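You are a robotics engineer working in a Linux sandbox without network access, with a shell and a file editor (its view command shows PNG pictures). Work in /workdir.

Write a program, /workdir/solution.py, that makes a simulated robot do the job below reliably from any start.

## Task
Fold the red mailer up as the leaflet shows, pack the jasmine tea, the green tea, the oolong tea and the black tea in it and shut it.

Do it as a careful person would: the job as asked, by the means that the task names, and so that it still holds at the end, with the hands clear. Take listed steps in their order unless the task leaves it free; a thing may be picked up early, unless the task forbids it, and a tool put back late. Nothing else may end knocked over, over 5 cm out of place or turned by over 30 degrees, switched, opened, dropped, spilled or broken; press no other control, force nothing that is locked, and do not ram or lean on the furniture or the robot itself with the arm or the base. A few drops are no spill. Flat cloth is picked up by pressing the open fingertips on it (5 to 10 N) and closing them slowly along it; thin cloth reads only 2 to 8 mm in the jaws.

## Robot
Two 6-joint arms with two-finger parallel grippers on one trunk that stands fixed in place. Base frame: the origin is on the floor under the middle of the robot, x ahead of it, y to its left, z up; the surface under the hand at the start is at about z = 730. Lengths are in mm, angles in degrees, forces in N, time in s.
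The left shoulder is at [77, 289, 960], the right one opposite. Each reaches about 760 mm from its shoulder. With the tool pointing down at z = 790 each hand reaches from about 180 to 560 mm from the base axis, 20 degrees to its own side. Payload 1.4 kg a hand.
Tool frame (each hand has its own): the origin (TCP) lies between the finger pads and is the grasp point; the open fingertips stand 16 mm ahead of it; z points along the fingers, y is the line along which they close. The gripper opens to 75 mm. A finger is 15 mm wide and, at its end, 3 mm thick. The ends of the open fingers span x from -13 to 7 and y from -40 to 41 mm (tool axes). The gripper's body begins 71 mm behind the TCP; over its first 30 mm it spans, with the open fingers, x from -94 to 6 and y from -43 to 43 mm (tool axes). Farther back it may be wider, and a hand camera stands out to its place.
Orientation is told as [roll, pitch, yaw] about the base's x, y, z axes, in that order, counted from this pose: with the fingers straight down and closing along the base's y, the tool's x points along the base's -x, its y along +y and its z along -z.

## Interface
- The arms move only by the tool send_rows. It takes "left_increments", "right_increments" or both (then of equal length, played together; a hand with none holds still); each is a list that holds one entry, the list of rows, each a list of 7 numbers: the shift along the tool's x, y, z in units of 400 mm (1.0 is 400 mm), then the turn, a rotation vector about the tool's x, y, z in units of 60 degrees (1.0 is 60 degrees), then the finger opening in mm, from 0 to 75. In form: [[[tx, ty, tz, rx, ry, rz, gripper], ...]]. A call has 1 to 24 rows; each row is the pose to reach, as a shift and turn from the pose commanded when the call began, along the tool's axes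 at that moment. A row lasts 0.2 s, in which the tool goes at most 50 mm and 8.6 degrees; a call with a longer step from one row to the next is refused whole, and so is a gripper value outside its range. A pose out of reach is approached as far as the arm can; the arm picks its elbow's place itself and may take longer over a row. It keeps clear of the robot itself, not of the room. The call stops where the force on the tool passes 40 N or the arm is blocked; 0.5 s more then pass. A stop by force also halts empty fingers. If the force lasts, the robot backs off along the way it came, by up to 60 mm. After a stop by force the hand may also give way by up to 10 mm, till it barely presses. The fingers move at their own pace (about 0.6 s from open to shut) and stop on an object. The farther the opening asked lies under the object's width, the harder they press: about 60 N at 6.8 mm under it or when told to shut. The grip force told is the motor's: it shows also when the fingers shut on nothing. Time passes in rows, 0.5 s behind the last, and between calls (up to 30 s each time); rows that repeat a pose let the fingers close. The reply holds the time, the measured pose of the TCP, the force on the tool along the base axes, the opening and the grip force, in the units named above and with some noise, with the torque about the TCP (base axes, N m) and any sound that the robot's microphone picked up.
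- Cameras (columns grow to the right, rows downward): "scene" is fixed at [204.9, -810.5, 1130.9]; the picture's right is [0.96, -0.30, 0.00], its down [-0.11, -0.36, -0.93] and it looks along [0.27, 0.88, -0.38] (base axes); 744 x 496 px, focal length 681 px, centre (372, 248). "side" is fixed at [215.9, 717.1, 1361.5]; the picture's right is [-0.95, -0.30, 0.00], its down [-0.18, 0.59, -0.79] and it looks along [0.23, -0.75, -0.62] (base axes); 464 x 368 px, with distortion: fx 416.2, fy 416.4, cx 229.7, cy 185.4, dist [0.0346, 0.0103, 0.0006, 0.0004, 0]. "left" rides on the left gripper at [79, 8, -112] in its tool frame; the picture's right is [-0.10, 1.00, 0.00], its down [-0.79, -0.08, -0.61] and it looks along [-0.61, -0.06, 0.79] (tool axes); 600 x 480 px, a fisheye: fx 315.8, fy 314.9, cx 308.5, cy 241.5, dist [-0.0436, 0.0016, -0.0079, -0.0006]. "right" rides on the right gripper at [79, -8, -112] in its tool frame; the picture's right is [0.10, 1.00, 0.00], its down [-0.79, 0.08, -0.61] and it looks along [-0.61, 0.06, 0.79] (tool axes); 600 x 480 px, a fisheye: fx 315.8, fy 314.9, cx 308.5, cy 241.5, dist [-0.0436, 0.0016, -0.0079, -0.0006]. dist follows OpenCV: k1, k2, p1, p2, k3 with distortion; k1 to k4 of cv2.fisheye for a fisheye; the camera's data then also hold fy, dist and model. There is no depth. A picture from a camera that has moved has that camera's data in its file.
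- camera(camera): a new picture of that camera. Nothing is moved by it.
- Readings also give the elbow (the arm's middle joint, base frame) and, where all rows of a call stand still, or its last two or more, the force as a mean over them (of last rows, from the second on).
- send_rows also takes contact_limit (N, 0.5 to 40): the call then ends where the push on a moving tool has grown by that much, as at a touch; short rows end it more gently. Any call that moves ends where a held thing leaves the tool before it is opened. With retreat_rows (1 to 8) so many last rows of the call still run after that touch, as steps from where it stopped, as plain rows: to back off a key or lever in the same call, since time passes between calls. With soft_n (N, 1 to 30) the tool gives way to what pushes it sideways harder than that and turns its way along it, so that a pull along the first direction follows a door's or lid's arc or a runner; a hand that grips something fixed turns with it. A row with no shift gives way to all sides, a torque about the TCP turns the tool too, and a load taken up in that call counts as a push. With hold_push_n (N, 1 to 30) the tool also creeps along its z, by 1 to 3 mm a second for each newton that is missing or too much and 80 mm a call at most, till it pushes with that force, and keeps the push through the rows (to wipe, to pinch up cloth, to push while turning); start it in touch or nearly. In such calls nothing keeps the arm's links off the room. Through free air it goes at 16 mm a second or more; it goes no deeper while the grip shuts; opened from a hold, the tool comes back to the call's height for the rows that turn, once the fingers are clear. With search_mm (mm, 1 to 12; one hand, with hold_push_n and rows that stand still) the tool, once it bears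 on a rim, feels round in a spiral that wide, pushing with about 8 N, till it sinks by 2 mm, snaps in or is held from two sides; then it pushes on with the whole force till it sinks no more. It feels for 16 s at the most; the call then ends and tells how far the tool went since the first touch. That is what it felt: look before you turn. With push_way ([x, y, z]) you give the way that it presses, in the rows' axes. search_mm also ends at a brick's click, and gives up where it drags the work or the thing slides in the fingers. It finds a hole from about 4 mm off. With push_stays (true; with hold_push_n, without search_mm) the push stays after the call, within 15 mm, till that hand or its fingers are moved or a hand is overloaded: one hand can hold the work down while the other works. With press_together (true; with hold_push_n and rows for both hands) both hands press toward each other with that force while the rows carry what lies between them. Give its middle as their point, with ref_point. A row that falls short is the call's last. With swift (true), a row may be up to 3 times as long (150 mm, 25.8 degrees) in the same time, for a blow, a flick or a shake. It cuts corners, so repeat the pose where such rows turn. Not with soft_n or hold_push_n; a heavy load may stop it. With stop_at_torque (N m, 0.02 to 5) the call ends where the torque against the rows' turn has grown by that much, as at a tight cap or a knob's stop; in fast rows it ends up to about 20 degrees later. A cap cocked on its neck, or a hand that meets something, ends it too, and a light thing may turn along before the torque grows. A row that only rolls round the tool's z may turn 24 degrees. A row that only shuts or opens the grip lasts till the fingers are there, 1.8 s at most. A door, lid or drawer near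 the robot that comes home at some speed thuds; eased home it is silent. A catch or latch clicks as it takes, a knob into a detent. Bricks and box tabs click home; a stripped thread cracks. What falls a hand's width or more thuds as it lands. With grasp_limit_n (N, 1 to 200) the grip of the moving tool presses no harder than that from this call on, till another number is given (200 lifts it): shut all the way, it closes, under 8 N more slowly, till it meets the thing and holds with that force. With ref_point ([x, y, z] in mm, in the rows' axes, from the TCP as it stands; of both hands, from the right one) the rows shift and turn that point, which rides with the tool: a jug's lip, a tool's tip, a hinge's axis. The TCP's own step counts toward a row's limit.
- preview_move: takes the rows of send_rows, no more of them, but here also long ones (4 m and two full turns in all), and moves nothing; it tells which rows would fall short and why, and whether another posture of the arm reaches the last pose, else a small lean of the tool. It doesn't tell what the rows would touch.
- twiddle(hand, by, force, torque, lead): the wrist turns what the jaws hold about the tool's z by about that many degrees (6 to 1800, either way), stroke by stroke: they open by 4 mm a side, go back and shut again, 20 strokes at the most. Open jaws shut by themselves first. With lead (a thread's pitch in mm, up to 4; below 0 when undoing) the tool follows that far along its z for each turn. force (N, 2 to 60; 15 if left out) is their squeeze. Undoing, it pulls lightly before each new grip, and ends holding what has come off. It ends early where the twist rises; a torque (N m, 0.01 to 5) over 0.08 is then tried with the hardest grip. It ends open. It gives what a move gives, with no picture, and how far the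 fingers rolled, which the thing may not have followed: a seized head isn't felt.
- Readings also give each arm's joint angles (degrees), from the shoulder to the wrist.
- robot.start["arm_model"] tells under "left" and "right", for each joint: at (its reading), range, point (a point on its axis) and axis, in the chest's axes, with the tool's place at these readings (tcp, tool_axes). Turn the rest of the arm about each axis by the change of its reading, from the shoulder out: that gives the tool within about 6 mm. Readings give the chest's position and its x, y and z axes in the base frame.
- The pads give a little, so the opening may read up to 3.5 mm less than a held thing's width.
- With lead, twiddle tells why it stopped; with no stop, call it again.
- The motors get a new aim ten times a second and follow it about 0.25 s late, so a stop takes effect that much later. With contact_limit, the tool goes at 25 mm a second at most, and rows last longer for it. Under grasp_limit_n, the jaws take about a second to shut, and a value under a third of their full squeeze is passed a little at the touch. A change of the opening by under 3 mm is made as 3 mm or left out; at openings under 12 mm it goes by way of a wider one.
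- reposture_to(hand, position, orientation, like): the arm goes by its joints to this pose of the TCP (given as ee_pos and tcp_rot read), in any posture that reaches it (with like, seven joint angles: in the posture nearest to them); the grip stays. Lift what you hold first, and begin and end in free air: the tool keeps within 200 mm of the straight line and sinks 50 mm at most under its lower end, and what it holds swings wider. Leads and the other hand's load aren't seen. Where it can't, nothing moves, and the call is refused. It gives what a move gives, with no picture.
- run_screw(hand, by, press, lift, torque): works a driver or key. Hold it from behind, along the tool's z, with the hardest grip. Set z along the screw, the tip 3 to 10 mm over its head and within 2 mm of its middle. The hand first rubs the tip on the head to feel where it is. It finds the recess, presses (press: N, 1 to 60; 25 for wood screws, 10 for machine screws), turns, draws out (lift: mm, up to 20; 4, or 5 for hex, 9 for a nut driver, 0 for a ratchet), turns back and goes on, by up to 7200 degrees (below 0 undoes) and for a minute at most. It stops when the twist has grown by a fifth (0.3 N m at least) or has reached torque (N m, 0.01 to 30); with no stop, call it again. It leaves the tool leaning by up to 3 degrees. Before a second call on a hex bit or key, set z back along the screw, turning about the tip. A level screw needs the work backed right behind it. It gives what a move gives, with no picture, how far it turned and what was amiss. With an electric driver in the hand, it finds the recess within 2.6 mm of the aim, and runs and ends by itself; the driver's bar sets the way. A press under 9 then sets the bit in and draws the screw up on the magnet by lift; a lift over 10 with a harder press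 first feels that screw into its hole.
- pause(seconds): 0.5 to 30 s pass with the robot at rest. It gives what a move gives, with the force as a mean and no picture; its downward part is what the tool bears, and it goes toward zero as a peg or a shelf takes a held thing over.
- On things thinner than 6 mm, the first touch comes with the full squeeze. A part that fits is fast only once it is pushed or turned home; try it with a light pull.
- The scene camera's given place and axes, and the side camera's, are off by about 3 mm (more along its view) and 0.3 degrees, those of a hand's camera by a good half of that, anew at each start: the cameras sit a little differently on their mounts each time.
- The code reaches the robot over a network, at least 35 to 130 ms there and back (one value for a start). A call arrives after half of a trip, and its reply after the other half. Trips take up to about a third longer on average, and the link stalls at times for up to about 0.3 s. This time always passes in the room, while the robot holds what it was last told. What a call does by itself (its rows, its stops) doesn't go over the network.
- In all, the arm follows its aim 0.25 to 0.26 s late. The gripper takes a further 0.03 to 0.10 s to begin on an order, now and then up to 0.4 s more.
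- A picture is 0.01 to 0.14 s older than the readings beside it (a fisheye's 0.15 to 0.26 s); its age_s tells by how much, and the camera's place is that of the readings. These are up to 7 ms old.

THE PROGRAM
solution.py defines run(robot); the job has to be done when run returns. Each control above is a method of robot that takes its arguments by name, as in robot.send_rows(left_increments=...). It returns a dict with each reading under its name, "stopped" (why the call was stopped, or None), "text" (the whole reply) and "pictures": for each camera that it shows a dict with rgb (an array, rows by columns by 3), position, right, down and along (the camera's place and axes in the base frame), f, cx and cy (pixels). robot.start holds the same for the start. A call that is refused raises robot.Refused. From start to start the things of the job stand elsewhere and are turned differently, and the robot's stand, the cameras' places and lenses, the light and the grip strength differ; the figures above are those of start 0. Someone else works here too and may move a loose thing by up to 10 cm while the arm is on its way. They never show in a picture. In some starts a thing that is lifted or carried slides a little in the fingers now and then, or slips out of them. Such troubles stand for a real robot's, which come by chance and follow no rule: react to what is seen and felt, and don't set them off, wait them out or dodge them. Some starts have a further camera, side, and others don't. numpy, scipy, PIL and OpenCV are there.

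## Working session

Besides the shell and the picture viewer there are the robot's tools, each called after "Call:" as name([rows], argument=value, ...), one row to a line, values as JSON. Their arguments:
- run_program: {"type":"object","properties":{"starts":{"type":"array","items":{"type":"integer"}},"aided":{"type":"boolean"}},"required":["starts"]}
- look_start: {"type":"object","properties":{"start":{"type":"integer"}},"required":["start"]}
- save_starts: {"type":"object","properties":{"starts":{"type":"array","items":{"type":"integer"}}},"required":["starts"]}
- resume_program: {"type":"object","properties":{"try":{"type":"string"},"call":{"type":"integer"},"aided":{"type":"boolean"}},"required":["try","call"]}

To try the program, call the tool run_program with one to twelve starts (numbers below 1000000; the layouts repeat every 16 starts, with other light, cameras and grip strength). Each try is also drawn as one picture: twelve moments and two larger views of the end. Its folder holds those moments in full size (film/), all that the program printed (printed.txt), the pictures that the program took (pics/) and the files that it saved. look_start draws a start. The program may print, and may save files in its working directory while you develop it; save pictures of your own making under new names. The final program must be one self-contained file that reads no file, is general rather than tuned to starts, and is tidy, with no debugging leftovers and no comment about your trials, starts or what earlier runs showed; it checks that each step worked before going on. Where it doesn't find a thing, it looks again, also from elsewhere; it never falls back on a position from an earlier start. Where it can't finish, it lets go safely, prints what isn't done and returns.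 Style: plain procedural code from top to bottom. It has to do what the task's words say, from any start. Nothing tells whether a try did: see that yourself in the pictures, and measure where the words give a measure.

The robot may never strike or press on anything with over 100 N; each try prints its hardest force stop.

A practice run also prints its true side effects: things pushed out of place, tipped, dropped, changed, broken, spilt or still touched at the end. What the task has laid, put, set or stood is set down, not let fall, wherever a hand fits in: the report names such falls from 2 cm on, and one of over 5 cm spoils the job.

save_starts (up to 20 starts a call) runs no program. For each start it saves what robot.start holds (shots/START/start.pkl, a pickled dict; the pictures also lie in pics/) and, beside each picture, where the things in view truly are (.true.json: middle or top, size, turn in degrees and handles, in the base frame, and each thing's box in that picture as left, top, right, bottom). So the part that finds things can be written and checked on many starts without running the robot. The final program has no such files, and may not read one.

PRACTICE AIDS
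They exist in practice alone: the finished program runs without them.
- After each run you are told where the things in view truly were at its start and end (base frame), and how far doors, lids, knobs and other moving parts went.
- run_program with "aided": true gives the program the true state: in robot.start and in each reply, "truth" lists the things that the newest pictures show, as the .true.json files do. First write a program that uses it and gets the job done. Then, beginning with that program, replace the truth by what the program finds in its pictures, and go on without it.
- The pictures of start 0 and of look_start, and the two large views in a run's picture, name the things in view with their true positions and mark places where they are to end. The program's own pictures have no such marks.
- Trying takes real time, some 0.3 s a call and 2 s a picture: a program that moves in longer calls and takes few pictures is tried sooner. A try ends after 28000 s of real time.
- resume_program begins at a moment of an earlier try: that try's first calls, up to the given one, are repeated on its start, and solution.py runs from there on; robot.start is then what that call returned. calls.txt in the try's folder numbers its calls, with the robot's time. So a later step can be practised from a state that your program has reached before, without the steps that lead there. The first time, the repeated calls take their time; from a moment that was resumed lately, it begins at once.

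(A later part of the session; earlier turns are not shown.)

```bash
cd /workdir; cat src/c_arm.py
```

```text
# ---------------------------------------------------------------- the arms

JOINTS = [0, 1, 3, 4, 5, 6]
STIFFNESS = np.array([80, 80, 80, 10, 10, 10.])
PLAY = np.radians([.18, 0, 0, 0, .13, .1])
SAG = np.radians([0, 0, .1, .3, .1, 0])
FINGER = np.array([(5.5, 14.5), (-1.5, 14.5), (5, 5), (-10, 5), (4, -5), (-8, -5), (-18, -5), (3, -15), (-12, -15), (-26, -15),
                   (2, -27), (-18, -27), (-38, -27), (0, -39), (-25, -39), (-55, -39), (-2, -51), (-25, -51), (-50, -51),
                   (-75, -48), (-95, -51)])
PALM = np.array([(x, y, -76, 16) for x in (-80, -56, -32, -8) for y in (-30, 0, 30)] + [(-72, 0, -98, 18)]
                + [(-44, 0, z, 31) for z in (-100, -125, -150)] + [(15, 0, -122, 8), (45, 0, -122, 8), (85, 0, -120, 22)])


def read_chain(start, h):
    m = start['arm_model'][h]
    chest = rigid(np.round(start['chest position']), square(np.array(start['chest axes']).T))
    axes = np.array(m['axis'])[JOINTS] @ chest[:3, :3].T
    return SimpleNamespace(zero=np.radians(m['at'])[JOINTS], points=apply(chest, m['point'])[JOINTS],
                           axes=axes / norm(axes, axis=1)[:, None],
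                           tool=chest @ rigid(m['tcp'], square(np.array(m['tool_axes']).T)))


def corrected(chain, offsets, base):
    return SimpleNamespace(zero=chain.zero - offsets, points=apply(base, chain.points),
                           axes=chain.axes @ base[:3, :3].T, tool=base @ chain.tool)


def forward(chain, q):
    """Tool pose, and the places and directions of the joint axes."""
    rot, shift, points, axes = np.eye(3), np.zeros(3), [], []
    for axis, point, angle in zip(chain.axes, chain.points, q - chain.zero):
        axes.append(rot @ axis)
        points.append(rot @ point + shift)
        step = rotm(axis, angle)
        shift = shift + rot @ (point - step @ point)
        rot = rot @ step
    return rigid(shift, rot) @ chain.tool, np.array(points), np.array(axes)


def jacobian(chain, q):
    M, points, axes = forward(chain, q)
    return M, np.vstack([np.cross(axes, M[:3, 3] - points).T, axes.T])


def inverse(chain, M, q):
    """Joint angles near q for the tool pose M; None where there are none."""
    weight = np.array([1, 1, 1, 200, 200, 200.])
    for _ in range(30):
        F, J = jacobian(chain, q)
        e = np.r_[M[:3, 3] - F[:3, 3], rotvec(M[:3, :3] @ F[:3, :3].T)] * weight
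        if np.abs(e).max() < .02:
            return q
        J = J * weight[:, None]
        d = np.linalg.solve(J.T @ J + np.eye(6) * 4, J.T @ e)
        q = q + d * min(1, .4 / np.abs(d).max())
    return None


def gravity(chain, q):
    """Torque (N m) of the arm's weight about each joint."""
    M, P, axes = forward(chain, q)
    centres = np.array([(P[1] + P[2]) / 2, (P[2] + P[3]) / 2, P[4], M[:3] @ [-35, 0, -110, 1]])
    masses = np.array([1.2, 1, .8, 1]) * (np.arange(6)[:, None] <= [1, 2, 3, 5])
    return -np.cross(axes, masses @ centres - masses.sum(1)[:, None] * P)[:, 2] / 102


def spare(a, q):
    """Degrees left to the nearest joint limit."""
    return -99 if q is None else np.degrees(np.minimum(q - a.range[:, 0], a.range[:, 1] - q)).min()


def posture(h, M):
    """Joint angles for the true tool pose M, in the arm's usual posture."""
    a = s.arm[h]
    wrist = M[:3] @ [-44, 0, -150, 1] - a.read.points[0]
    q = np.radians([0, 35, 95, 45, 90, 0])
    q[0] = -np.arctan2(wrist[1], wrist[0])
    F, _, axes = forward(a.true, q)
    q[5] = np.clip(rotvec(M[:3, :3] @ F[:3, :3].T) @ axes[5], -2, 2)
    return inverse(a.true, M, q)


def within_limits(h, q):
    """Joint angles that keep the fingertips where q has them, with the wrist turned back from its limits."""
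    a = s.arm[h]
    if spare(a, q) < -12:
        raise Trouble(f'the {h} hand cannot take that pose')
    goal, kept = apply(forward(a.true, q)[0], TIP), np.clip(q, *(a.range + np.radians([4.5, -4.5])).T)
    for _ in range(4 * (kept != q).any()):
        M, points, axes = forward(a.true, kept)
        kept[:3] += np.linalg.solve(np.cross(axes[:3], apply(M, TIP) - points[:3]).T, goal - apply(M, TIP))
    return kept


def hand_balls(gap):
    """Balls (x, y, z, radius) that fill the gripper and its camera, in the tool frame."""
    r = np.minimum((3 + (14.5 - FINGER[:, 1]) * .28) / 2, np.interp(FINGER[:, 0], [-95, -50], [6, 11]))
    rails = [(x, g * max(54 - gap / 2, 30), -78, 8) for x in (-6, -82) for g in (-1, 1)]
    return np.vstack([np.c_[FINGER[:, 0], g * (gap / 2 + r), FINGER[:, 1], r] for g in (-1, 1)] + [PALM, rails])


def arm_balls(chain, q, gap):
    M, P, axes = forward(chain, q)
    hand = hand_balls(gap)
    out = axes[4] * np.sign(axes[4] @ (P[4] - P[5]))
    links = [(*(P[4] + out * k), 31) for k in (-35, -5, 20)] + [(*((P[3] + P[4]) / 2), 35)]
    links += [(*(P[3] + (P[2] - P[3]) * k), 42) for k in np.linspace(0, 1, 6)]
    return np.vstack([np.c_[apply(M, hand[:, :3]), hand[:, 3]], links])


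def balls_now(h):
    a = s.arm[h]
    return arm_balls(a.true, a.q, a.gap)


def ball_gap(A, B):
    return (norm(A[:, None, :3] - B[None, :, :3], axis=2) - A[:, None, 3] - B[None, :, 3]).min()


def room(balls, other, folds):
    """Distances from an arm to the other arm, the robot's stand, the leaflet, the table, the mailer and the teas."""
    p, r = balls[:, :3], balls[:, 3]
    height = p[:, 2] - s.table
    out = {'arm': ball_gap(balls, other) - 10,
           'stand': (np.hypot(np.maximum(p[:, 0] - 170, 0), np.maximum(p[:, 2] - 850, 0)) - r).min(),
           'leaflet': (s.far + .4 * height - p[:, 0] - r).min(),
           'table': (height - r).min(),
           'mailer': (card_distance(apply(inv(s.box), p), folds) - r).min()}
    for name, place in s.teas.items():
        out[name] = (norm(np.maximum(np.abs(apply(inv(place), p) - [0, 0, 10]) - TEA / 2, 0), axis=1) - r).min()
    return out


def ease(h, poses, gap=40, but=None):
    """How well an arm takes these poses: the least of the degrees to a joint's limit and the mm to anything in the way."""
    a, q, least = s.arm[h], None, 99
    for M in poses:
        q = posture(h, M) if q is None else inverse(a.true, M, q)
        if spare(a, q) < 0:
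            return -99
        gaps = room(arm_balls(a.true, q, gap), np.zeros((1, 4)), np.eye(4)[None])
        least = min(least, spare(a, q), np.degrees(q[2]) - 38, gaps['stand'], gaps['leaflet'],
                    *(gaps[name] + 9 for name in s.teas if name != but))
    return least


# ---------------------------------------------------------------- talking to the robot

def reading(reply, h):
    rot = Rotation.from_euler('xyz', reply[h + '_tcp_rot'], degrees=True).as_matrix()
    return rigid(reply[h + '_ee_pos'], rot @ DOWN)


def camera_pose(picture):
    return rigid(picture['position'], square(np.stack([picture[k] for k in ('right', 'down', 'along')], 1)))


def note(reply):
    """Keep the reply, and where the joints truly stand, with their play and sag."""
    s.reply = reply
    s.heard += reply['text'].lower().count('click')
    for h, a in s.arm.items():
        rough = np.radians(reply[h + '_joint angles'])[JOINTS]
        q = inverse(a.read, reading(reply, h), rough)
        q = rough if q is None else q
        a.play = np.clip(a.play - (q - a.motors), -PLAY, PLAY)
        a.motors = q
        a.q = q + a.play + SAG * gravity(a.read, q)


def call(name, **arguments):
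    try:
        reply = getattr(s.robot, name)(**arguments)
    except s.robot.Refused as refusal:
        raise Trouble(f'{name} was refused: {refusal}')
    if name != 'camera':
        note(reply)
    return reply


def tool(h):
    return forward(s.arm[h].true, s.arm[h].q)[0]


def tip(h, point=TIP):
    """Where a point of the tool is, in the mailer's frame."""
    return apply(inv(s.box) @ tool(h), point)


def rest(h, lift=0):
    """Drop the push of a hand and make its commanded pose known again."""
    a = s.arm[h]
    M = rigid([0, 0, lift]) @ reading(s.reply, h)
    call('reposture_to', hand=h, position=M[:3, 3].tolist(),
         orientation=Rotation.from_matrix(M[:3, :3] @ DOWN).as_euler('xyz', degrees=True).tolist())
    a.command, a.aim, a.aim_q, a.force, a.way, a.lost = M, tool(h), a.q, np.zeros(3), np.zeros(6), False


def begin(robot):
    start = robot.start
    s.robot, s.arm, s.heard, s.table, s.angles, s.teas, s.sightings = robot, {}, 0, 730., {}, {}, []
    s.far, s.curled, s.latched, s.packed = 650, set(), set(), set()
    s.fixed = {c: camera_pose(p) for c, p in start['pictures'].items() if c not in HANDS}
    for h in HANDS:
        chain, mount = read_chain(start, h), inv(reading(start, h)) @ camera_pose(start['pictures'][h])
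        s.arm[h] = SimpleNamespace(read=chain, true=chain, range=np.radians(start['arm_model'][h]['range'])[JOINTS],
                                   motors=np.radians(start[h + '_joint angles'])[JOINTS], play=np.zeros(6),
                                   gap=start[h + '_finger_gap'], lever=TIP, holds=None, told_mount=mount, mount=mount)
    note(start)
    for h in HANDS:
        rest(h)


def send(plans, **options):
    """Turn planned joint angles into rows and send them."""
    poses = [{h: (forward(s.arm[h].read, row.told)[0], row.gap) for h, row in zip(plans, rows)} for rows in zip(*plans.values())]
    while poses:
        rows, last = [], {h: s.arm[h].command for h in plans}
        for i, pose in enumerate(poses):
            parts = int(max(max(np.divide(apart(last[h], pose[h][0]), (48, 8.3))) for h in plans)) + 1
            rows += [(i + (k + 1) // parts, {h: (between(last[h], M, (k + 1) / parts), gap) for h, (M, gap) in pose.items()})
                     for k in range(parts)]
            last = {h: pose[h][0] for h in plans}
        rows, arguments = rows[:24], {}
        for h in plans:
            steps = [(inv(s.arm[h].command) @ row[h][0], row[h][1]) for _, row in rows]
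            arguments[h + '_increments'] = [[[*(D[:3, 3] / 400).tolist(), *(np.degrees(rotvec(D)) / 60).tolist(), float(np.clip(gap, 0, 75))]
                                             for D, gap in steps]]
        reply = call('send_rows', **arguments, **options)
        parted = re.search(r'stopped in row (\d+).*left the tool', reply['text'])
        done, end = rows[min(int(parted[1]), len(rows)) - 1 if parted else -1]
        for h in plans:
            s.arm[h].command, s.arm[h].gap = end[h][0], end[h][1]
        idle = {h: a.command for h, a in s.arm.items() if h not in plans and a.force.any()}
        if reply['stopped']:
            for h, a in s.arm.items():
                a.command = reading(reply, h)
        if 'short by' in reply['text'] or reply['stopped'] and (not parted or any(s.arm[h].holds for h in plans)):
            for h in plans:
                s.arm[h].lost = True
            raise Trouble(f"the move ended early: {reply['stopped'] or 'out of reach'}")
        for h, M in idle.items() if parted else ():
            send({h: [SimpleNamespace(told=inverse(s.arm[h].read, M, s.arm[h].motors), gap=s.arm[h].gap)]})
        poses = poses[min(done, len(poses) - 1) if parted else done:]


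def plan(h, path, gaps=None, forces=None, hold=1, lever=None, against=None):
    """Commands that lead the tool through true poses. They run ahead by the joints' friction, by the forces wanted at
    the tool's point lever, and by what it takes to withstand the pushes (place, force) listed in against."""
    a = s.arm[h]
    count = len(path)
    lever = a.lever if lever is None else lever

    def per_row(value, now):
        value = np.array(now if value is None else value, float)
        if value.ndim == np.ndim(now):
            value = np.linspace(now, value, count + 1)[1:]
        return list(value) + [value[-1]] * (count + hold - len(value))

    q, rows = a.aim_q, []
    since, way = q if a.force.any() else a.q, a.way
    for i, (M, gap, force) in enumerate(zip(list(path) + [path[-1]] * hold, per_row(gaps, a.gap), per_row(forces, a.force))):
        q = within_limits(h, inverse(a.true, M, q))
        moving = np.abs(q - since) > np.radians(.12)
        way = np.where(moving, np.sign(q - since), way * (.6 if i < count else 1))
        since = np.where(moving, q, since)
        load = gravity(a.true, q)
        friction = np.radians([.4, .35, .3, .9, .95, 1] + np.abs(load) * [0, .1, .11, .25, 1, 0])
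        wrench = np.r_[force, np.cross(M[:3, :3] @ lever, force)]
        if against:
            place, push = against[min(i, count - 1)]
            wrench -= np.r_[push, np.cross(place - M[:3, 3], push)]
        told = q - SAG * load + way * (friction + PLAY) + jacobian(a.true, q)[1].T @ wrench / 1000 / STIFFNESS
        told = np.clip(told, *(a.range + np.radians([1.3, -1.3])).T)
        rows.append(SimpleNamespace(aim=M, q=q, told=told, gap=gap, force=force, lever=lever, way=way))
    return rows


def play(plans, **options):
    """Run the plans of one hand or of both."""
    for i in range(len(next(iter(plans.values())))):
        true, told = [], []
        for h, a in s.arm.items():
            row = plans[h][i] if h in plans else SimpleNamespace(q=a.q, told=a.motors, gap=a.gap)
            true.append(arm_balls(a.true, row.q, row.gap))
            told.append(arm_balls(a.read, row.told, row.gap))
        if min(ball_gap(*true), ball_gap(*told) + 15) < 3:
            raise Trouble('the hands would meet')
    send(plans, **options)
    for h, rows in plans.items():
        a, end = s.arm[h], rows[-1]
        a.aim, a.aim_q, a.force, a.lever, a.way = end.aim, end.q, end.force, end.lever, end.way


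def follow(h, path, gaps=None, forces=None, hold=1, lever=None, **options):
    play({h: plan(h, path, gaps, forces, hold, lever)}, **options)


def go(h, *poses, step=30, gap=None, force=None, hold=1, **options):
    """Straight moves through the poses, at most step mm to a row."""
    path, A = [], s.arm[h].aim
    for B in poses:
        count = int(max(np.divide(apart(A, B), (step, 6)))) + 1
        path += [between(A, B, (i + 1) / count) for i in range(count)]
        A = B
    follow(h, path, gap, force, hold, **options)


def backed(M, back=0, up=0):
    """The tool pose M drawn back along the fingers and lifted."""
    return rigid([0, 0, up]) @ M @ rigid([0, 0, -back])


def travel(h, M, gap=None, hold=2):
    """A free move to M by way of the joints, round whatever is known to be in the way."""
    a = s.arm[h]
    gap = a.gap if gap is None else gap
    other, folds = balls_now(OTHER[h]), folded(s.angles)
    first, last = a.aim_q, within_limits(h, posture(h, M))
    if norm(first - last) < .01 and gap == a.gap:
        return

    def free(q):
        balls = arm_balls(a.true, q, max(gap, a.gap, 46 * bool(a.holds)))
        if a.holds:
            corners = apply(forward(a.true, q)[0] @ inv(a.holds[1]), [(x, y, 10) for x in (-13, 13) for y in (-25, 0, 25)])
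            balls = np.vstack([balls, np.c_[corners, np.full(6, 12)]])
        return np.array(list(room(balls, other, folds).values()))

    def leg(p, q, step):
        count = int(max(np.divide(apart(forward(a.true, p)[0], forward(a.true, q)[0]), (step, step / 6)).max(),
                        np.degrees(np.abs(q - p).max()) * 6 / step)) + 1
        return list(np.linspace(p, q, count + 1)[1:])

    ends = [(forward(a.true, q)[0], free(q)) for q in (first, last)]

    def passable(p, q):
        for k in leg(p, q, 18)[::-1]:
            here = forward(a.true, k)[0]
            need = np.minimum(20, np.min([gaps - 2 + .1 * apart(end, here)[0] for end, gaps in ends], 0))
            if (free(k) < need).any():
                return False
        return True

    def detours(end):
        poses = [backed(end, back, up) for back, up in ((0, 30), (40, 0), (20, 60), (80, 0), (50, 110), (120, 40), (0, 170))]
        return [q for q in (posture(h, P) for P in poses) if spare(a, q) > 4]

    route = [first, last]
    if not passable(first, last):
        outs = [first] + [q for q in detours(ends[0][0]) if passable(first, q)]
        ins = [last] + [q for q in detours(ends[1][0]) if passable(q, last)]
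        pairs = sorted(((p, q) for p in outs for q in ins), key=lambda pq: norm(pq[0] - first) + norm(pq[1] - last))
        route = next(([first, p, q, last] for p, q in pairs if passable(p, q)), None)
        for height in (900, 970):
            for y in (150, 300, 420):
                via = posture(h, rigid([360, SIDE[h] * y, height], turn(Y, -20) @ DOWN)) if route is None else None
                p = None if via is None else next((p for p in outs if passable(p, via)), None)
                q = None if p is None else next((q for q in ins if passable(via, q)), None)
                route = route if q is None else [first, p, via, q, last]
        if route is None:
            raise Trouble(f'no free way for the {h} hand')
    joints = [k for p, q in zip(route, route[1:]) if p is not q for k in leg(p, q, 40) + [q]]
    follow(h, [forward(a.true, q)[0] for q in joints], gap, np.zeros(3), hold)


def attitude(h, yaw=0, pitch=0, lean=0):
    """Yaw turns the fingers' sloping side inward, pitch points them toward that side, lean points them inward."""
    return turn(Z, -SIDE[h] * yaw) @ turn(Y, -pitch) @ turn(X, -SIDE[h] * lean)


def at(p, rot, point=TIP, frame=None):
    """The tool pose that has the given point of the tool at p of the mailer's frame."""
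    rot = rot @ DOWN
    return (s.box if frame is None else frame) @ rigid(np.array(p, float) - rot @ point, rot)


def pointing(azimuth, tilt, spin=0):
    """The fingers tilted from straight down toward an azimuth, after a spin about the vertical."""
    return turn(Z, azimuth) @ turn(Y, -tilt) @ turn(Z, spin - azimuth)



def grasp(name, along, reach, slant=0, toe=1):
    """The tool round a panel of the flat blank: the tips reach mm from its crease, the fingers slanted along the crease."""
    _, p, d, _ = PANELS[name]
    d = np.array([*d, 0.])
    e = np.abs(np.cross(Z, d))
    x, z = -toe * (e * cos(slant) + d * sin(slant)), e * sin(slant) - d * cos(slant)
    rot = np.stack([x, np.cross(z, x), z], 1)
    return rigid([*p, 1] + d * reach + e * along - rot @ TIP, rot)
```

```bash
cd /workdir; cat src/d_see.py
```

```text
# ---------------------------------------------------------------- seeing

def lens(picture, slope):
    """Distance from the picture's centre, in focal lengths, of a ray at this angle from the axis."""
    k = picture.get('dist')
    if picture.get('model') == 'fisheye':
        t = slope ** 2
        return slope * (1 + t * (k[0] + t * (k[1] + t * (k[2] + t * k[3]))))
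    r = np.tan(np.minimum(slope, 1.2))
    return r if k is None else r * (1 + r ** 2 * (k[0] + r ** 2 * (k[1] + r ** 2 * k[4])))


def project(picture, camera, points):
    q = (points - camera[:3, 3]) @ camera[:3, :3]
    r = np.hypot(q[..., 0], q[..., 1]) + 1e-9
    scale = lens(picture, np.minimum(np.arctan2(r, q[..., 2]), 1.5)) / r
    return q[..., :2] * scale[..., None] * [picture['f'], picture.get('fy', picture['f'])] + [picture['cx'], picture['cy']]


def sample(image, pixels, outside=0):
    pixels = np.clip(pixels, -50, 2000).astype(np.float32)
    return cv2.remap(image, pixels[..., 0], pixels[..., 1], cv2.INTER_LINEAR, borderValue=outside)


def in_view(picture, pixels):
    height, width = picture['rgb'].shape[:2]
    inside = (pixels > 6).all(-1) & (pixels < [width - 7, height - 7]).all(-1)
    return inside & ((norm(pixels - [picture['cx'], picture['cy']], axis=-1) < 290) | (picture.get('model') != 'fisheye'))


def hidden(eye, points, balls, margin):
    """Which of the points the balls hide from the eye."""
    ray = points - eye
    length = norm(ray, axis=1)[:, None]
    centre = balls[:, :3] - eye
    along = ray / length @ centre.T
    near = norm(centre, axis=1)
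    size = balls[:, 3] * 1.3 + margin + near * .02
    return ((near > size + 25) & (along > 0) & (along < length + balls[:, 3]) & (near ** 2 - along ** 2 < size ** 2)).any(1)


def snap(name, picture=None):
    """A picture with its camera's true pose, its redness, and the balls of the arms that may hide things."""
    picture = picture or call('camera', camera=name)['pictures'][name]
    rgb = picture['rgb'].astype(np.float32)
    red, green = rgb[..., 0], rgb[..., 1]
    camera = tool(name) @ s.arm[name].mount if name in HANDS else s.fixed[name]
    return SimpleNamespace(name=name, picture=picture, camera=camera, rgb=rgb, strength=red - 1.2 * green,
                           red=np.clip(((red - green) / (red + green + 8) - .2) / .22, 0, 1),
                           balls=np.vstack([balls_now(h) for h in HANDS]))


def runs(eye, rays, folds, panels):
    """How far each ray runs (in lengths of itself) till it meets each of these panels; all in the mailer's frame."""
    origin = (eye - folds[panels, None, :3, 3]) @ folds[panels, :3, :3]
    way = rays @ folds[panels, :3, :3]
    run = (1 - origin[..., 2]) / np.where(np.abs(way[..., 2]) < 1e-9, 1e-9, way[..., 2])
    i, j = (np.clip(origin[..., k] + way[..., k] * run + 450.5, 0, 899).astype(int) for k in (0, 1))
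    return np.where((LABEL[i, j] == panels[:, None]) & (run > 0), run, np.inf)


def cast(eye, rays, folds):
    return runs(eye, rays, folds, np.arange(len(folds))).min(0)


def fan(view, box, radius):
    """Rays of a view, some 6 mm apart at the mailer: their origin, direction, redness and colour."""
    picture, eye = view.picture, view.camera[:3, 3]
    middle = apply(box, [20, 0, 50]) - eye
    step = int(np.clip(6.5 * picture['f'] / norm(middle), 3, 9))
    rows, columns = (i[step // 2::step, step // 2::step].ravel() for i in np.indices(view.red.shape))
    offset = (np.c_[columns, rows] - [picture['cx'], picture['cy']]) / [picture['f'], picture.get('fy', picture['f'])]
    off, slopes = norm(offset, axis=1) + 1e-9, np.linspace(0, 1.2, 60)
    slope = np.interp(off, lens(picture, slopes), slopes)
    rays = np.c_[offset * (np.sin(slope) / off)[:, None], np.cos(slope)] @ view.camera[:3, :3].T
    red = view.red[rows, columns]
    keep = in_view(picture, np.c_[columns, rows]) & (norm(np.cross(rays, middle), axis=1) < radius)
    keep[keep] = (red[keep] > .8) | ~hidden(eye, eye + rays[keep] * (norm(middle) + 100), view.balls, 2)
    colour = np.log(cv2.GaussianBlur(view.rgb, (0, 0), 1)[rows, columns, 0] + 12)
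    return np.c_[np.tile(eye, (len(rays), 1)), rays, red, colour][keep]


def scan_mailer(views, box, angles, unsure, span):
    """A coarse search far and wide for the place and crease angles that make the panels cover the red, each in an even shade."""
    fans = [fan(v, box, 290 + span) for v in views]
    data = np.vstack(fans)
    red, shade, every = data[:, 6], data[:, 7], np.arange(len(NAMES))
    source = np.repeat(np.arange(len(views)) * len(NAMES), [len(f) for f in fans])

    def cost(panel, depth):
        on = np.isfinite(depth)
        group, weight, here = (source + panel)[on], red[on], shade[on]
        trust = weight
        for _ in range(2):
            mean = np.bincount(group, trust * here) / (np.bincount(group, trust) + 1e-9)
            odd = 1 - np.exp(-((here - mean[group]) / .16) ** 2)
            trust = weight * (1.02 - odd)
        return red[~on].sum() + (1 - weight + .5 * weight * odd).sum()

    def hits(place, folds, panels):
        run = runs(apply(inv(place), data[:, :3]), data[:, 3:6] @ place[:3, :3], folds, panels)
        return panels[run.argmin(0)], run.min(0)

    def best_place(starts, steps):
        folds = folded(bent)

        def placed(M):
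            return cost(*hits(M, folds, every)) + min(60, np.sum(np.divide(apart(box, M), (5, 2)) ** 2) * 3), M

        least, place = min(map(placed, starts), key=lambda pair: pair[0])
        for step in steps:
            moves = [rigid(g * step * d) for d in (X, Y) for g in (-1, 1)] + [rigid(0, turn(Z, g * step / 3)) for g in (-1, 1)]
            for _ in range(8):
                value, M = min((placed(place @ move) for move in moves), key=lambda pair: pair[0])
                if value >= least:
                    break
                least, place = value, M
        return place

    bent, clarity, shifts = dict(angles), {}, np.arange(-span, span + 1, 40)
    place = best_place([box @ rigid([x, y, 0], turn(Z, yaw)) for x in shifts for y in shifts for yaw in shifts[::3] / 5], (24, 12, 4))
    for name in [*sorted(unsure, key=unsure.get, reverse=True), *(n for n in unsure if unsure[n] > 3)]:
        moving = np.array([k for k, n in enumerate(NAMES) if name in lineage(n)])
        panel, depth = hits(place, folded(bent), np.setdiff1d(every, moving))
        sizes = (4, 8, 13, *range(20, 200, 9)) if unsure[name] > 3 else range(14, 200, 12)
        changes = np.array([0] + [g * k for k in sizes for g in (-1, 1) if -50 < angles.get(name, 0) + g * k < 150])
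        costs = []
        for change in changes:
            own, near = hits(place, folded({**bent, name: angles.get(name, 0) + change}), moving)
            costs.append(cost(np.where(near < depth, own, panel), np.minimum(near, depth)))
        best = np.argmin(costs + np.minimum((changes / unsure[name]) ** 2 * 2, 120 / unsure[name]))
        bent[name] = angles.get(name, 0) + changes[best]
        clarity[name] = np.array(costs)[np.abs(changes - changes[best]) > 18].min() - costs[best]
    return best_place([place], (12, 4)), bent, clarity


def rim_in(folds, panel, points):
    return np.einsum('nij,nj->ni', folds[panel, :3, :3], points) + folds[panel, :3, 3]


def visible_rims(view, camera, box, folds):
    """The rim points that this view should show, as outlines against the background or as cut edges before other card."""
    local = inv(box) @ camera
    eye, axes = local[:3, 3], folds[RIM_PANEL, :3, :3]
    place = rim_in(folds, RIM_PANEL, RIM_POINT)
    ray = place - eye
    depth = norm(ray, axis=1)[:, None]
    outward = np.einsum('nij,nj->ni', axes, RIM_NORMAL)
    across = np.cross(ray, np.cross(outward, axes[:, :, 2]))
    across /= norm(across, axis=1)[:, None] + 1e-9
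    across *= np.where((across * outward).sum(1) < 0, -1, 1)[:, None] * depth / view.picture['f']
    facing = -(ray * axes[:, :, 2]).sum(1) / depth[:, 0]
    behind = np.minimum(cast(eye, ray + 4 * across, folds), cast(eye, ray + 8 * across, folds))
    seen = (cast(eye, ray, folds) > 1 - 3 / depth[:, 0]) & in_view(view.picture, project(view.picture, local, place))
    seen &= ~hidden(camera[:3, 3], apply(box, place), view.balls, 2)
    outline = seen & np.isinf(behind) & np.isfinite(cast(eye, ray - 4 * across, folds))
    ridge = seen & ~outline & RIM_CUT & (behind > 1 + 8 / depth[:, 0]) & (-(ray * outward).sum(1) > .4 * depth[:, 0])
    ridge &= depth[:, 0] < 1.1 * view.picture['f']
    k = np.flatnonzero(outline | ridge)
    points = RIM_POINT[k] + (np.sign(facing[k]) * outline[k])[:, None] * Z
    pixels = project(view.picture, local, rim_in(folds, RIM_PANEL[k], points))
    along = project(view.picture, local, place[k] + np.cross(outward, axes[:, :, 2])[k]) - project(view.picture, local, place[k])
    normal = along[:, ::-1] * [1, -1] / (norm(along, axis=1)[:, None] + 1e-9)
    normal *= np.sign(((project(view.picture, local, place[k] + across[k]) - project(view.picture, local, place[k])) * normal).sum(1))[:, None]
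    return SimpleNamespace(panel=RIM_PANEL[k], points=points, pixels=pixels, normal=normal, ridge=ridge[k],
                           spacing=np.minimum(1, norm(along, axis=1)))


def match_rims(view, rims, reach):
    """Search up to reach pixels across each rim for where it really is."""
    steps = np.arange(-reach - 3, reach + 3.1, .5)
    across = rims.pixels[:, None] + rims.normal[:, None] * steps[None, :, None]
    red, strength = sample(view.red, across), sample(view.strength, across)
    inside, outside = strength[:, :-12], strength[:, 12:]
    drop = (strength[:, 4:-8] - strength[:, 8:-4]) / (np.abs(inside) + 10) * red[:, :-12] * (1 - np.minimum(red[:, 10:-2], red[:, 12:]))
    dip = (np.minimum(inside, outside) - strength[:, 6:-6]) / (np.abs(inside + outside) / 2 + 10) * red[:, :-12] * red[:, 12:]
    score = np.where(rims.ridge[:, None], dip, drop)
    best = (score * np.exp(-.5 * (steps[6:-6] / reach) ** 2)).argmax(1)
    rows = np.arange(len(best))
    near = np.clip(best[:, None] + np.arange(-2, 3), 0, score.shape[1] - 1)
    weight = np.maximum(score[rows[:, None], near], 0) ** 2 + 1e-9
    rims.found = score[rows, best] > .14
    rims.target = rims.pixels + rims.normal * ((steps[6:-6][near] * weight).sum(1) / weight.sum(1))[:, None]


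def fit_mailer(views, box, angles, place_sd, angle_sd, camera_sd, reaches):
    """Fit the mailer's place, the named crease angles and a small error of each camera to the rims in the pictures."""
    names = list(angle_sd)
    sd = np.r_[place_sd, [angle_sd[n] for n in names], np.tile(np.repeat(camera_sd, 3) * np.repeat([1, np.pi / 180], 3), len(views))]
    shared = 3 + len(names)

    def state(x):
        x = x * sd
        return (rigid([x[0], x[1], 0]) @ box @ rigid([0, 0, 0], turn(Z, x[2])),
                {**angles, **{n: angles.get(n, 0) + d for n, d in zip(names, x[3:])}},
                [v.camera @ twist(x[shared + 6 * i:shared + 6 * i + 6]) for i, v in enumerate(views)])

    def misses(x):
        place, bent, cameras = state(x)
        folds = folded(bent)
        return np.concatenate([((project(v.picture, inv(place) @ c, rim_in(folds, r.panel, r.points)) - r.target) * r.normal).sum(1)
                               for v, c, r in zip(views, cameras, rims)])

    x = np.zeros(len(sd))
    for reach in reaches:
        place, bent, cameras = state(x)
        rims = [visible_rims(v, c, place, folded(bent)) for v, c in zip(views, cameras)]
        scale = np.concatenate([np.full(len(r.panel), reach if v.name in HANDS else max(3, reach / 2)) for v, r in zip(views, rims)])
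        if len(scale) < 10:
            return SimpleNamespace(box=box, angles=angles, cameras=cameras, quality=0, count=0, cov=np.diag(sd ** 2), sd=angle_sd, agree={})
        for v, r in zip(views, rims):
            r.found, r.target = np.zeros(0, bool), np.zeros((0, 2))
            if len(r.panel):
                match_rims(v, r, reach if v.name in HANDS else max(3, reach // 2))
        found, spacing, panel = (np.concatenate([getattr(r, key) for r in rims]) for key in ('found', 'spacing', 'panel'))
        e = misses(x)
        J = np.stack([(misses(x + d) - e) / 1e-3 for d in np.eye(len(x)) * 1e-3], 1)
        change = np.zeros(len(x))
        for _ in range(6):
            left = e + J @ change
            weight = found * spacing / ((scale / 3) ** 2 + left ** 2) / 2
            H = J.T @ (J * weight[:, None]) + np.eye(len(x))
            change = -np.linalg.solve(H, J.T @ (weight * e) + x)
        x = x + change
    place, bent, cameras = state(x)
    good = found & (np.abs(misses(x)) < 2)
    cov = inv(H) * np.outer(sd, sd)
    return SimpleNamespace(box=place, angles=bent, cameras=cameras, quality=good.mean(), count=good.sum(), cov=cov,
                           sd={n: cov[3 + i, 3 + i] ** .5 for i, n in enumerate(names)},
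                           agree={n: (good[panel == k].sum(), (panel == k).sum()) for k, n in enumerate(NAMES)})


def top_view(view, image, corner, shape, step):
    """An image of a view laid out on a level grid that begins at corner; NaN where the view does not show it."""
    grid = corner + step * np.stack([*np.indices(shape), np.zeros(shape)], -1)
    pixels = project(view.picture, view.camera, grid)
    out = sample(image, pixels)
    coarse = grid[::3, ::3]
    covered = hidden(view.camera[:3, 3], coarse.reshape(-1, 3), view.balls, 4).reshape(coarse.shape[:2])
    out[~in_view(view.picture, pixels) | covered.repeat(3, 0).repeat(3, 1)[:shape[0], :shape[1]]] = np.nan
    return out


def find_blank(views):
    """The place of the flat blank that explains most of the red in the views, and the share of it that is seen."""
    votes = np.array([top_view(v, v.red * 2 - 1, (0, -720, s.table), (240, 360), 4) for v in views])
    votes = (np.nansum(votes, 0) / np.maximum(1, np.isfinite(votes).sum(0))).astype(np.float32)
    shape = (LABEL < 255) - .7 * ((LABEL == 255) & (FAR.min(0) < 24))
    best = (-1, None)
    for angle in range(0, 360, 4):
        offsets = np.stack(np.meshgrid(*[np.arange(-80, 81.) * 4] * 2, indexing='ij'), -1) @ turn(Z, angle)[:2, :2]
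        i = np.clip(offsets + 450.5, 0, 899).astype(int)
        score = cv2.filter2D(votes, -1, shape[i[..., 0], i[..., 1]].astype(np.float32), borderType=cv2.BORDER_CONSTANT)[45:165]
        row, column = np.unravel_index(score.argmax(), score.shape)
        if score.max() > best[0]:
            best = (score.max(), on_table((row + 45) * 4, column * 4 - 720, angle))
    return best[1], best[0] * 16 / np.abs(shape).sum()


def tint(rgb):
    """Red and blue against green, and brightness, as logarithms."""
    r, g, b = np.moveaxis(np.log(rgb + 6), -1, 0)
    return np.stack([r - g, b - g, g], -1)


def tea_likeness(view, name):
    """For each pixel, how much it looks like the top of that tea rather than like the table or anything else."""
    if not hasattr(view, 'tint'):
        view.tint = tint(cv2.GaussianBlur(view.rgb, (0, 0), .8))
        wood = top_view(view, view.tint, (250, -320, s.table), (55, 100), 8).reshape(-1, 3)
        wood = wood[(wood[:, 0] - wood[:, 1] > .2) & (wood[:, 0] > 0) & (wood[:, 0] < .45) & (wood[:, 2] > 3.9)]
        view.tint -= np.median(wood, 0) if len(wood) > 30 else (.17, -.31, 4.8)
        view.tint[..., 2] = np.maximum(view.tint[..., 2], -1.3)
    tea, table = (np.exp(-.5 * (((view.tint - mean) / spread) ** 2).sum(-1)) for mean, spread in (TEA_TINT[name], TABLE_TINT))
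    return (tea / (tea + table + .04)).astype(np.float32)


def match_tea(name, views, middle, span, step, yaws):
    """The best place for a tea within span of middle (a point under it), and how well it fits there, from 0 to 1."""
    pad, half = int(90 / step), np.array(span) // step
    corner = middle + [*(-(pad + half) * step), TEA[2]]
    maps = [top_view(v, tea_likeness(v, name), corner, 2 * (pad + half) + 1, step) for v in views]
    best = (-9, None)
    for yaw in yaws:
        outline = (TEA[:2] / 2 * [(1, 1), (-1, 1), (-1, -1), (1, -1)]) @ turn(Z, yaw)[:2, :2].T
        total, seen = 0, 0
        for view, likeness in zip(views, maps):
            toward = view.camera[:3, 3] - middle
            top, whole = np.zeros((2, 2 * pad + 1, 2 * pad + 1), np.uint8)
            for mask, points in ((top, outline), (whole, np.vstack([outline, outline + toward[:2] * TEA[2] / toward[2]]))):
                cv2.fillConvexPoly(mask, cv2.convexHull(np.int32((points[:, ::-1] / step + pad) * 16)), 1, shift=4)
            ring = (cv2.distanceTransform(1 - whole, cv2.DIST_L2, 3) * step < 13) & (whole == 0)
            weight = np.float32(top / top.sum() - ring / ring.sum())
            total += cv2.matchTemplate(np.nan_to_num(likeness - .5), weight, cv2.TM_CCORR)
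            seen += cv2.matchTemplate(np.float32(np.isfinite(likeness)), np.abs(weight) / 2, cv2.TM_CCORR)
        score = total / np.maximum(seen, .8) * (1 - .25 * np.exp(-seen))
        i = np.unravel_index(score.argmax(), score.shape)
        if score[i] > best[0]:
            best = (score[i], rigid(middle + step * np.array([*(i - half), 0]), turn(Z, yaw)))
    return best[1], best[0]


def find_tea(name, views, middle, span):
    place, _ = match_tea(name, views, np.array(middle, float), span, 4, range(0, 180, 15))
    return match_tea(name, views, place[:3, 3], (12, 12), 1, heading(place) + np.arange(-16, 17, 2))


def sight(name):
    """Measure where a camera is over the flat blank, for the calibration."""
    view = snap(name)
    known = sum(seen[0] == name for seen in s.sightings) > 1 or name not in HANDS
    fit = fit_mailer([view], s.box, {}, (.01, .01, .01), {}, (10, 4), (16, 10, 6, 4, 3) if known else (44, 36, 28, 20, 14, 10, 6, 4, 3))
    if fit.quality < .7 or fit.count < 70:
        return False
    noise = np.diag(np.repeat([.6, .003], 3) ** 2) + fit.cov[3:, 3:]
    s.sightings.append((name, s.arm[name].q if name in HANDS else camera_pose(view.picture), inv(s.box) @ fit.cameras[0],
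                        inv(np.linalg.cholesky(noise))))
    return True


def calibrate():
    """Joint offsets, base and camera mount of each arm, the fixed cameras and the blank's place, from all sightings."""
    sd = np.r_[[.035] * 6, [2] * 3, [.007] * 3, [1.5] * 3, [.003] * 3]

    def model(h, x):
        a, x = s.arm[h], x * sd
        foot = rigid(a.read.points[0])
        return corrected(a.read, x[:6], foot @ twist(x[6:12]) @ inv(foot)), a.told_mount @ twist(x[12:])

    def place(x):
        return rigid(x[36:39]) @ s.box @ rigid([0, 0, 0], turn(Z, x[39]))

    def errors(x):
        models = {L: model(L, x[:18]), R: model(R, x[18:36])}
        out = [x[:36], x[36:] / 20]
        for name, where, seen, whiten in s.sightings:
            told = forward(models[name][0], where)[0] @ models[name][1] if name in HANDS else where
            D = inv(place(x) @ seen) @ told
            e = np.r_[D[:3, 3], rotvec(D)]
            out.append(whiten @ e if name in HANDS else e / [4, 4, 8, .007, .007, .007])
        return np.concatenate(out)

    x = least_squares(errors, np.zeros(40), loss='soft_l1', f_scale=2, ftol=1e-4).x
    s.box = place(x)
    s.table = s.box[2, 3]
    for h, part in zip(HANDS, (x[:18], x[18:36])):
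        a = s.arm[h]
        a.true, a.mount = model(h, part)
        a.aim = forward(a.true, a.aim_q)[0]
    for name, _, seen, _ in s.sightings:
        if name not in HANDS:
            s.fixed[name] = s.box @ seen
    return np.abs(errors(x)[40:]).max()
```

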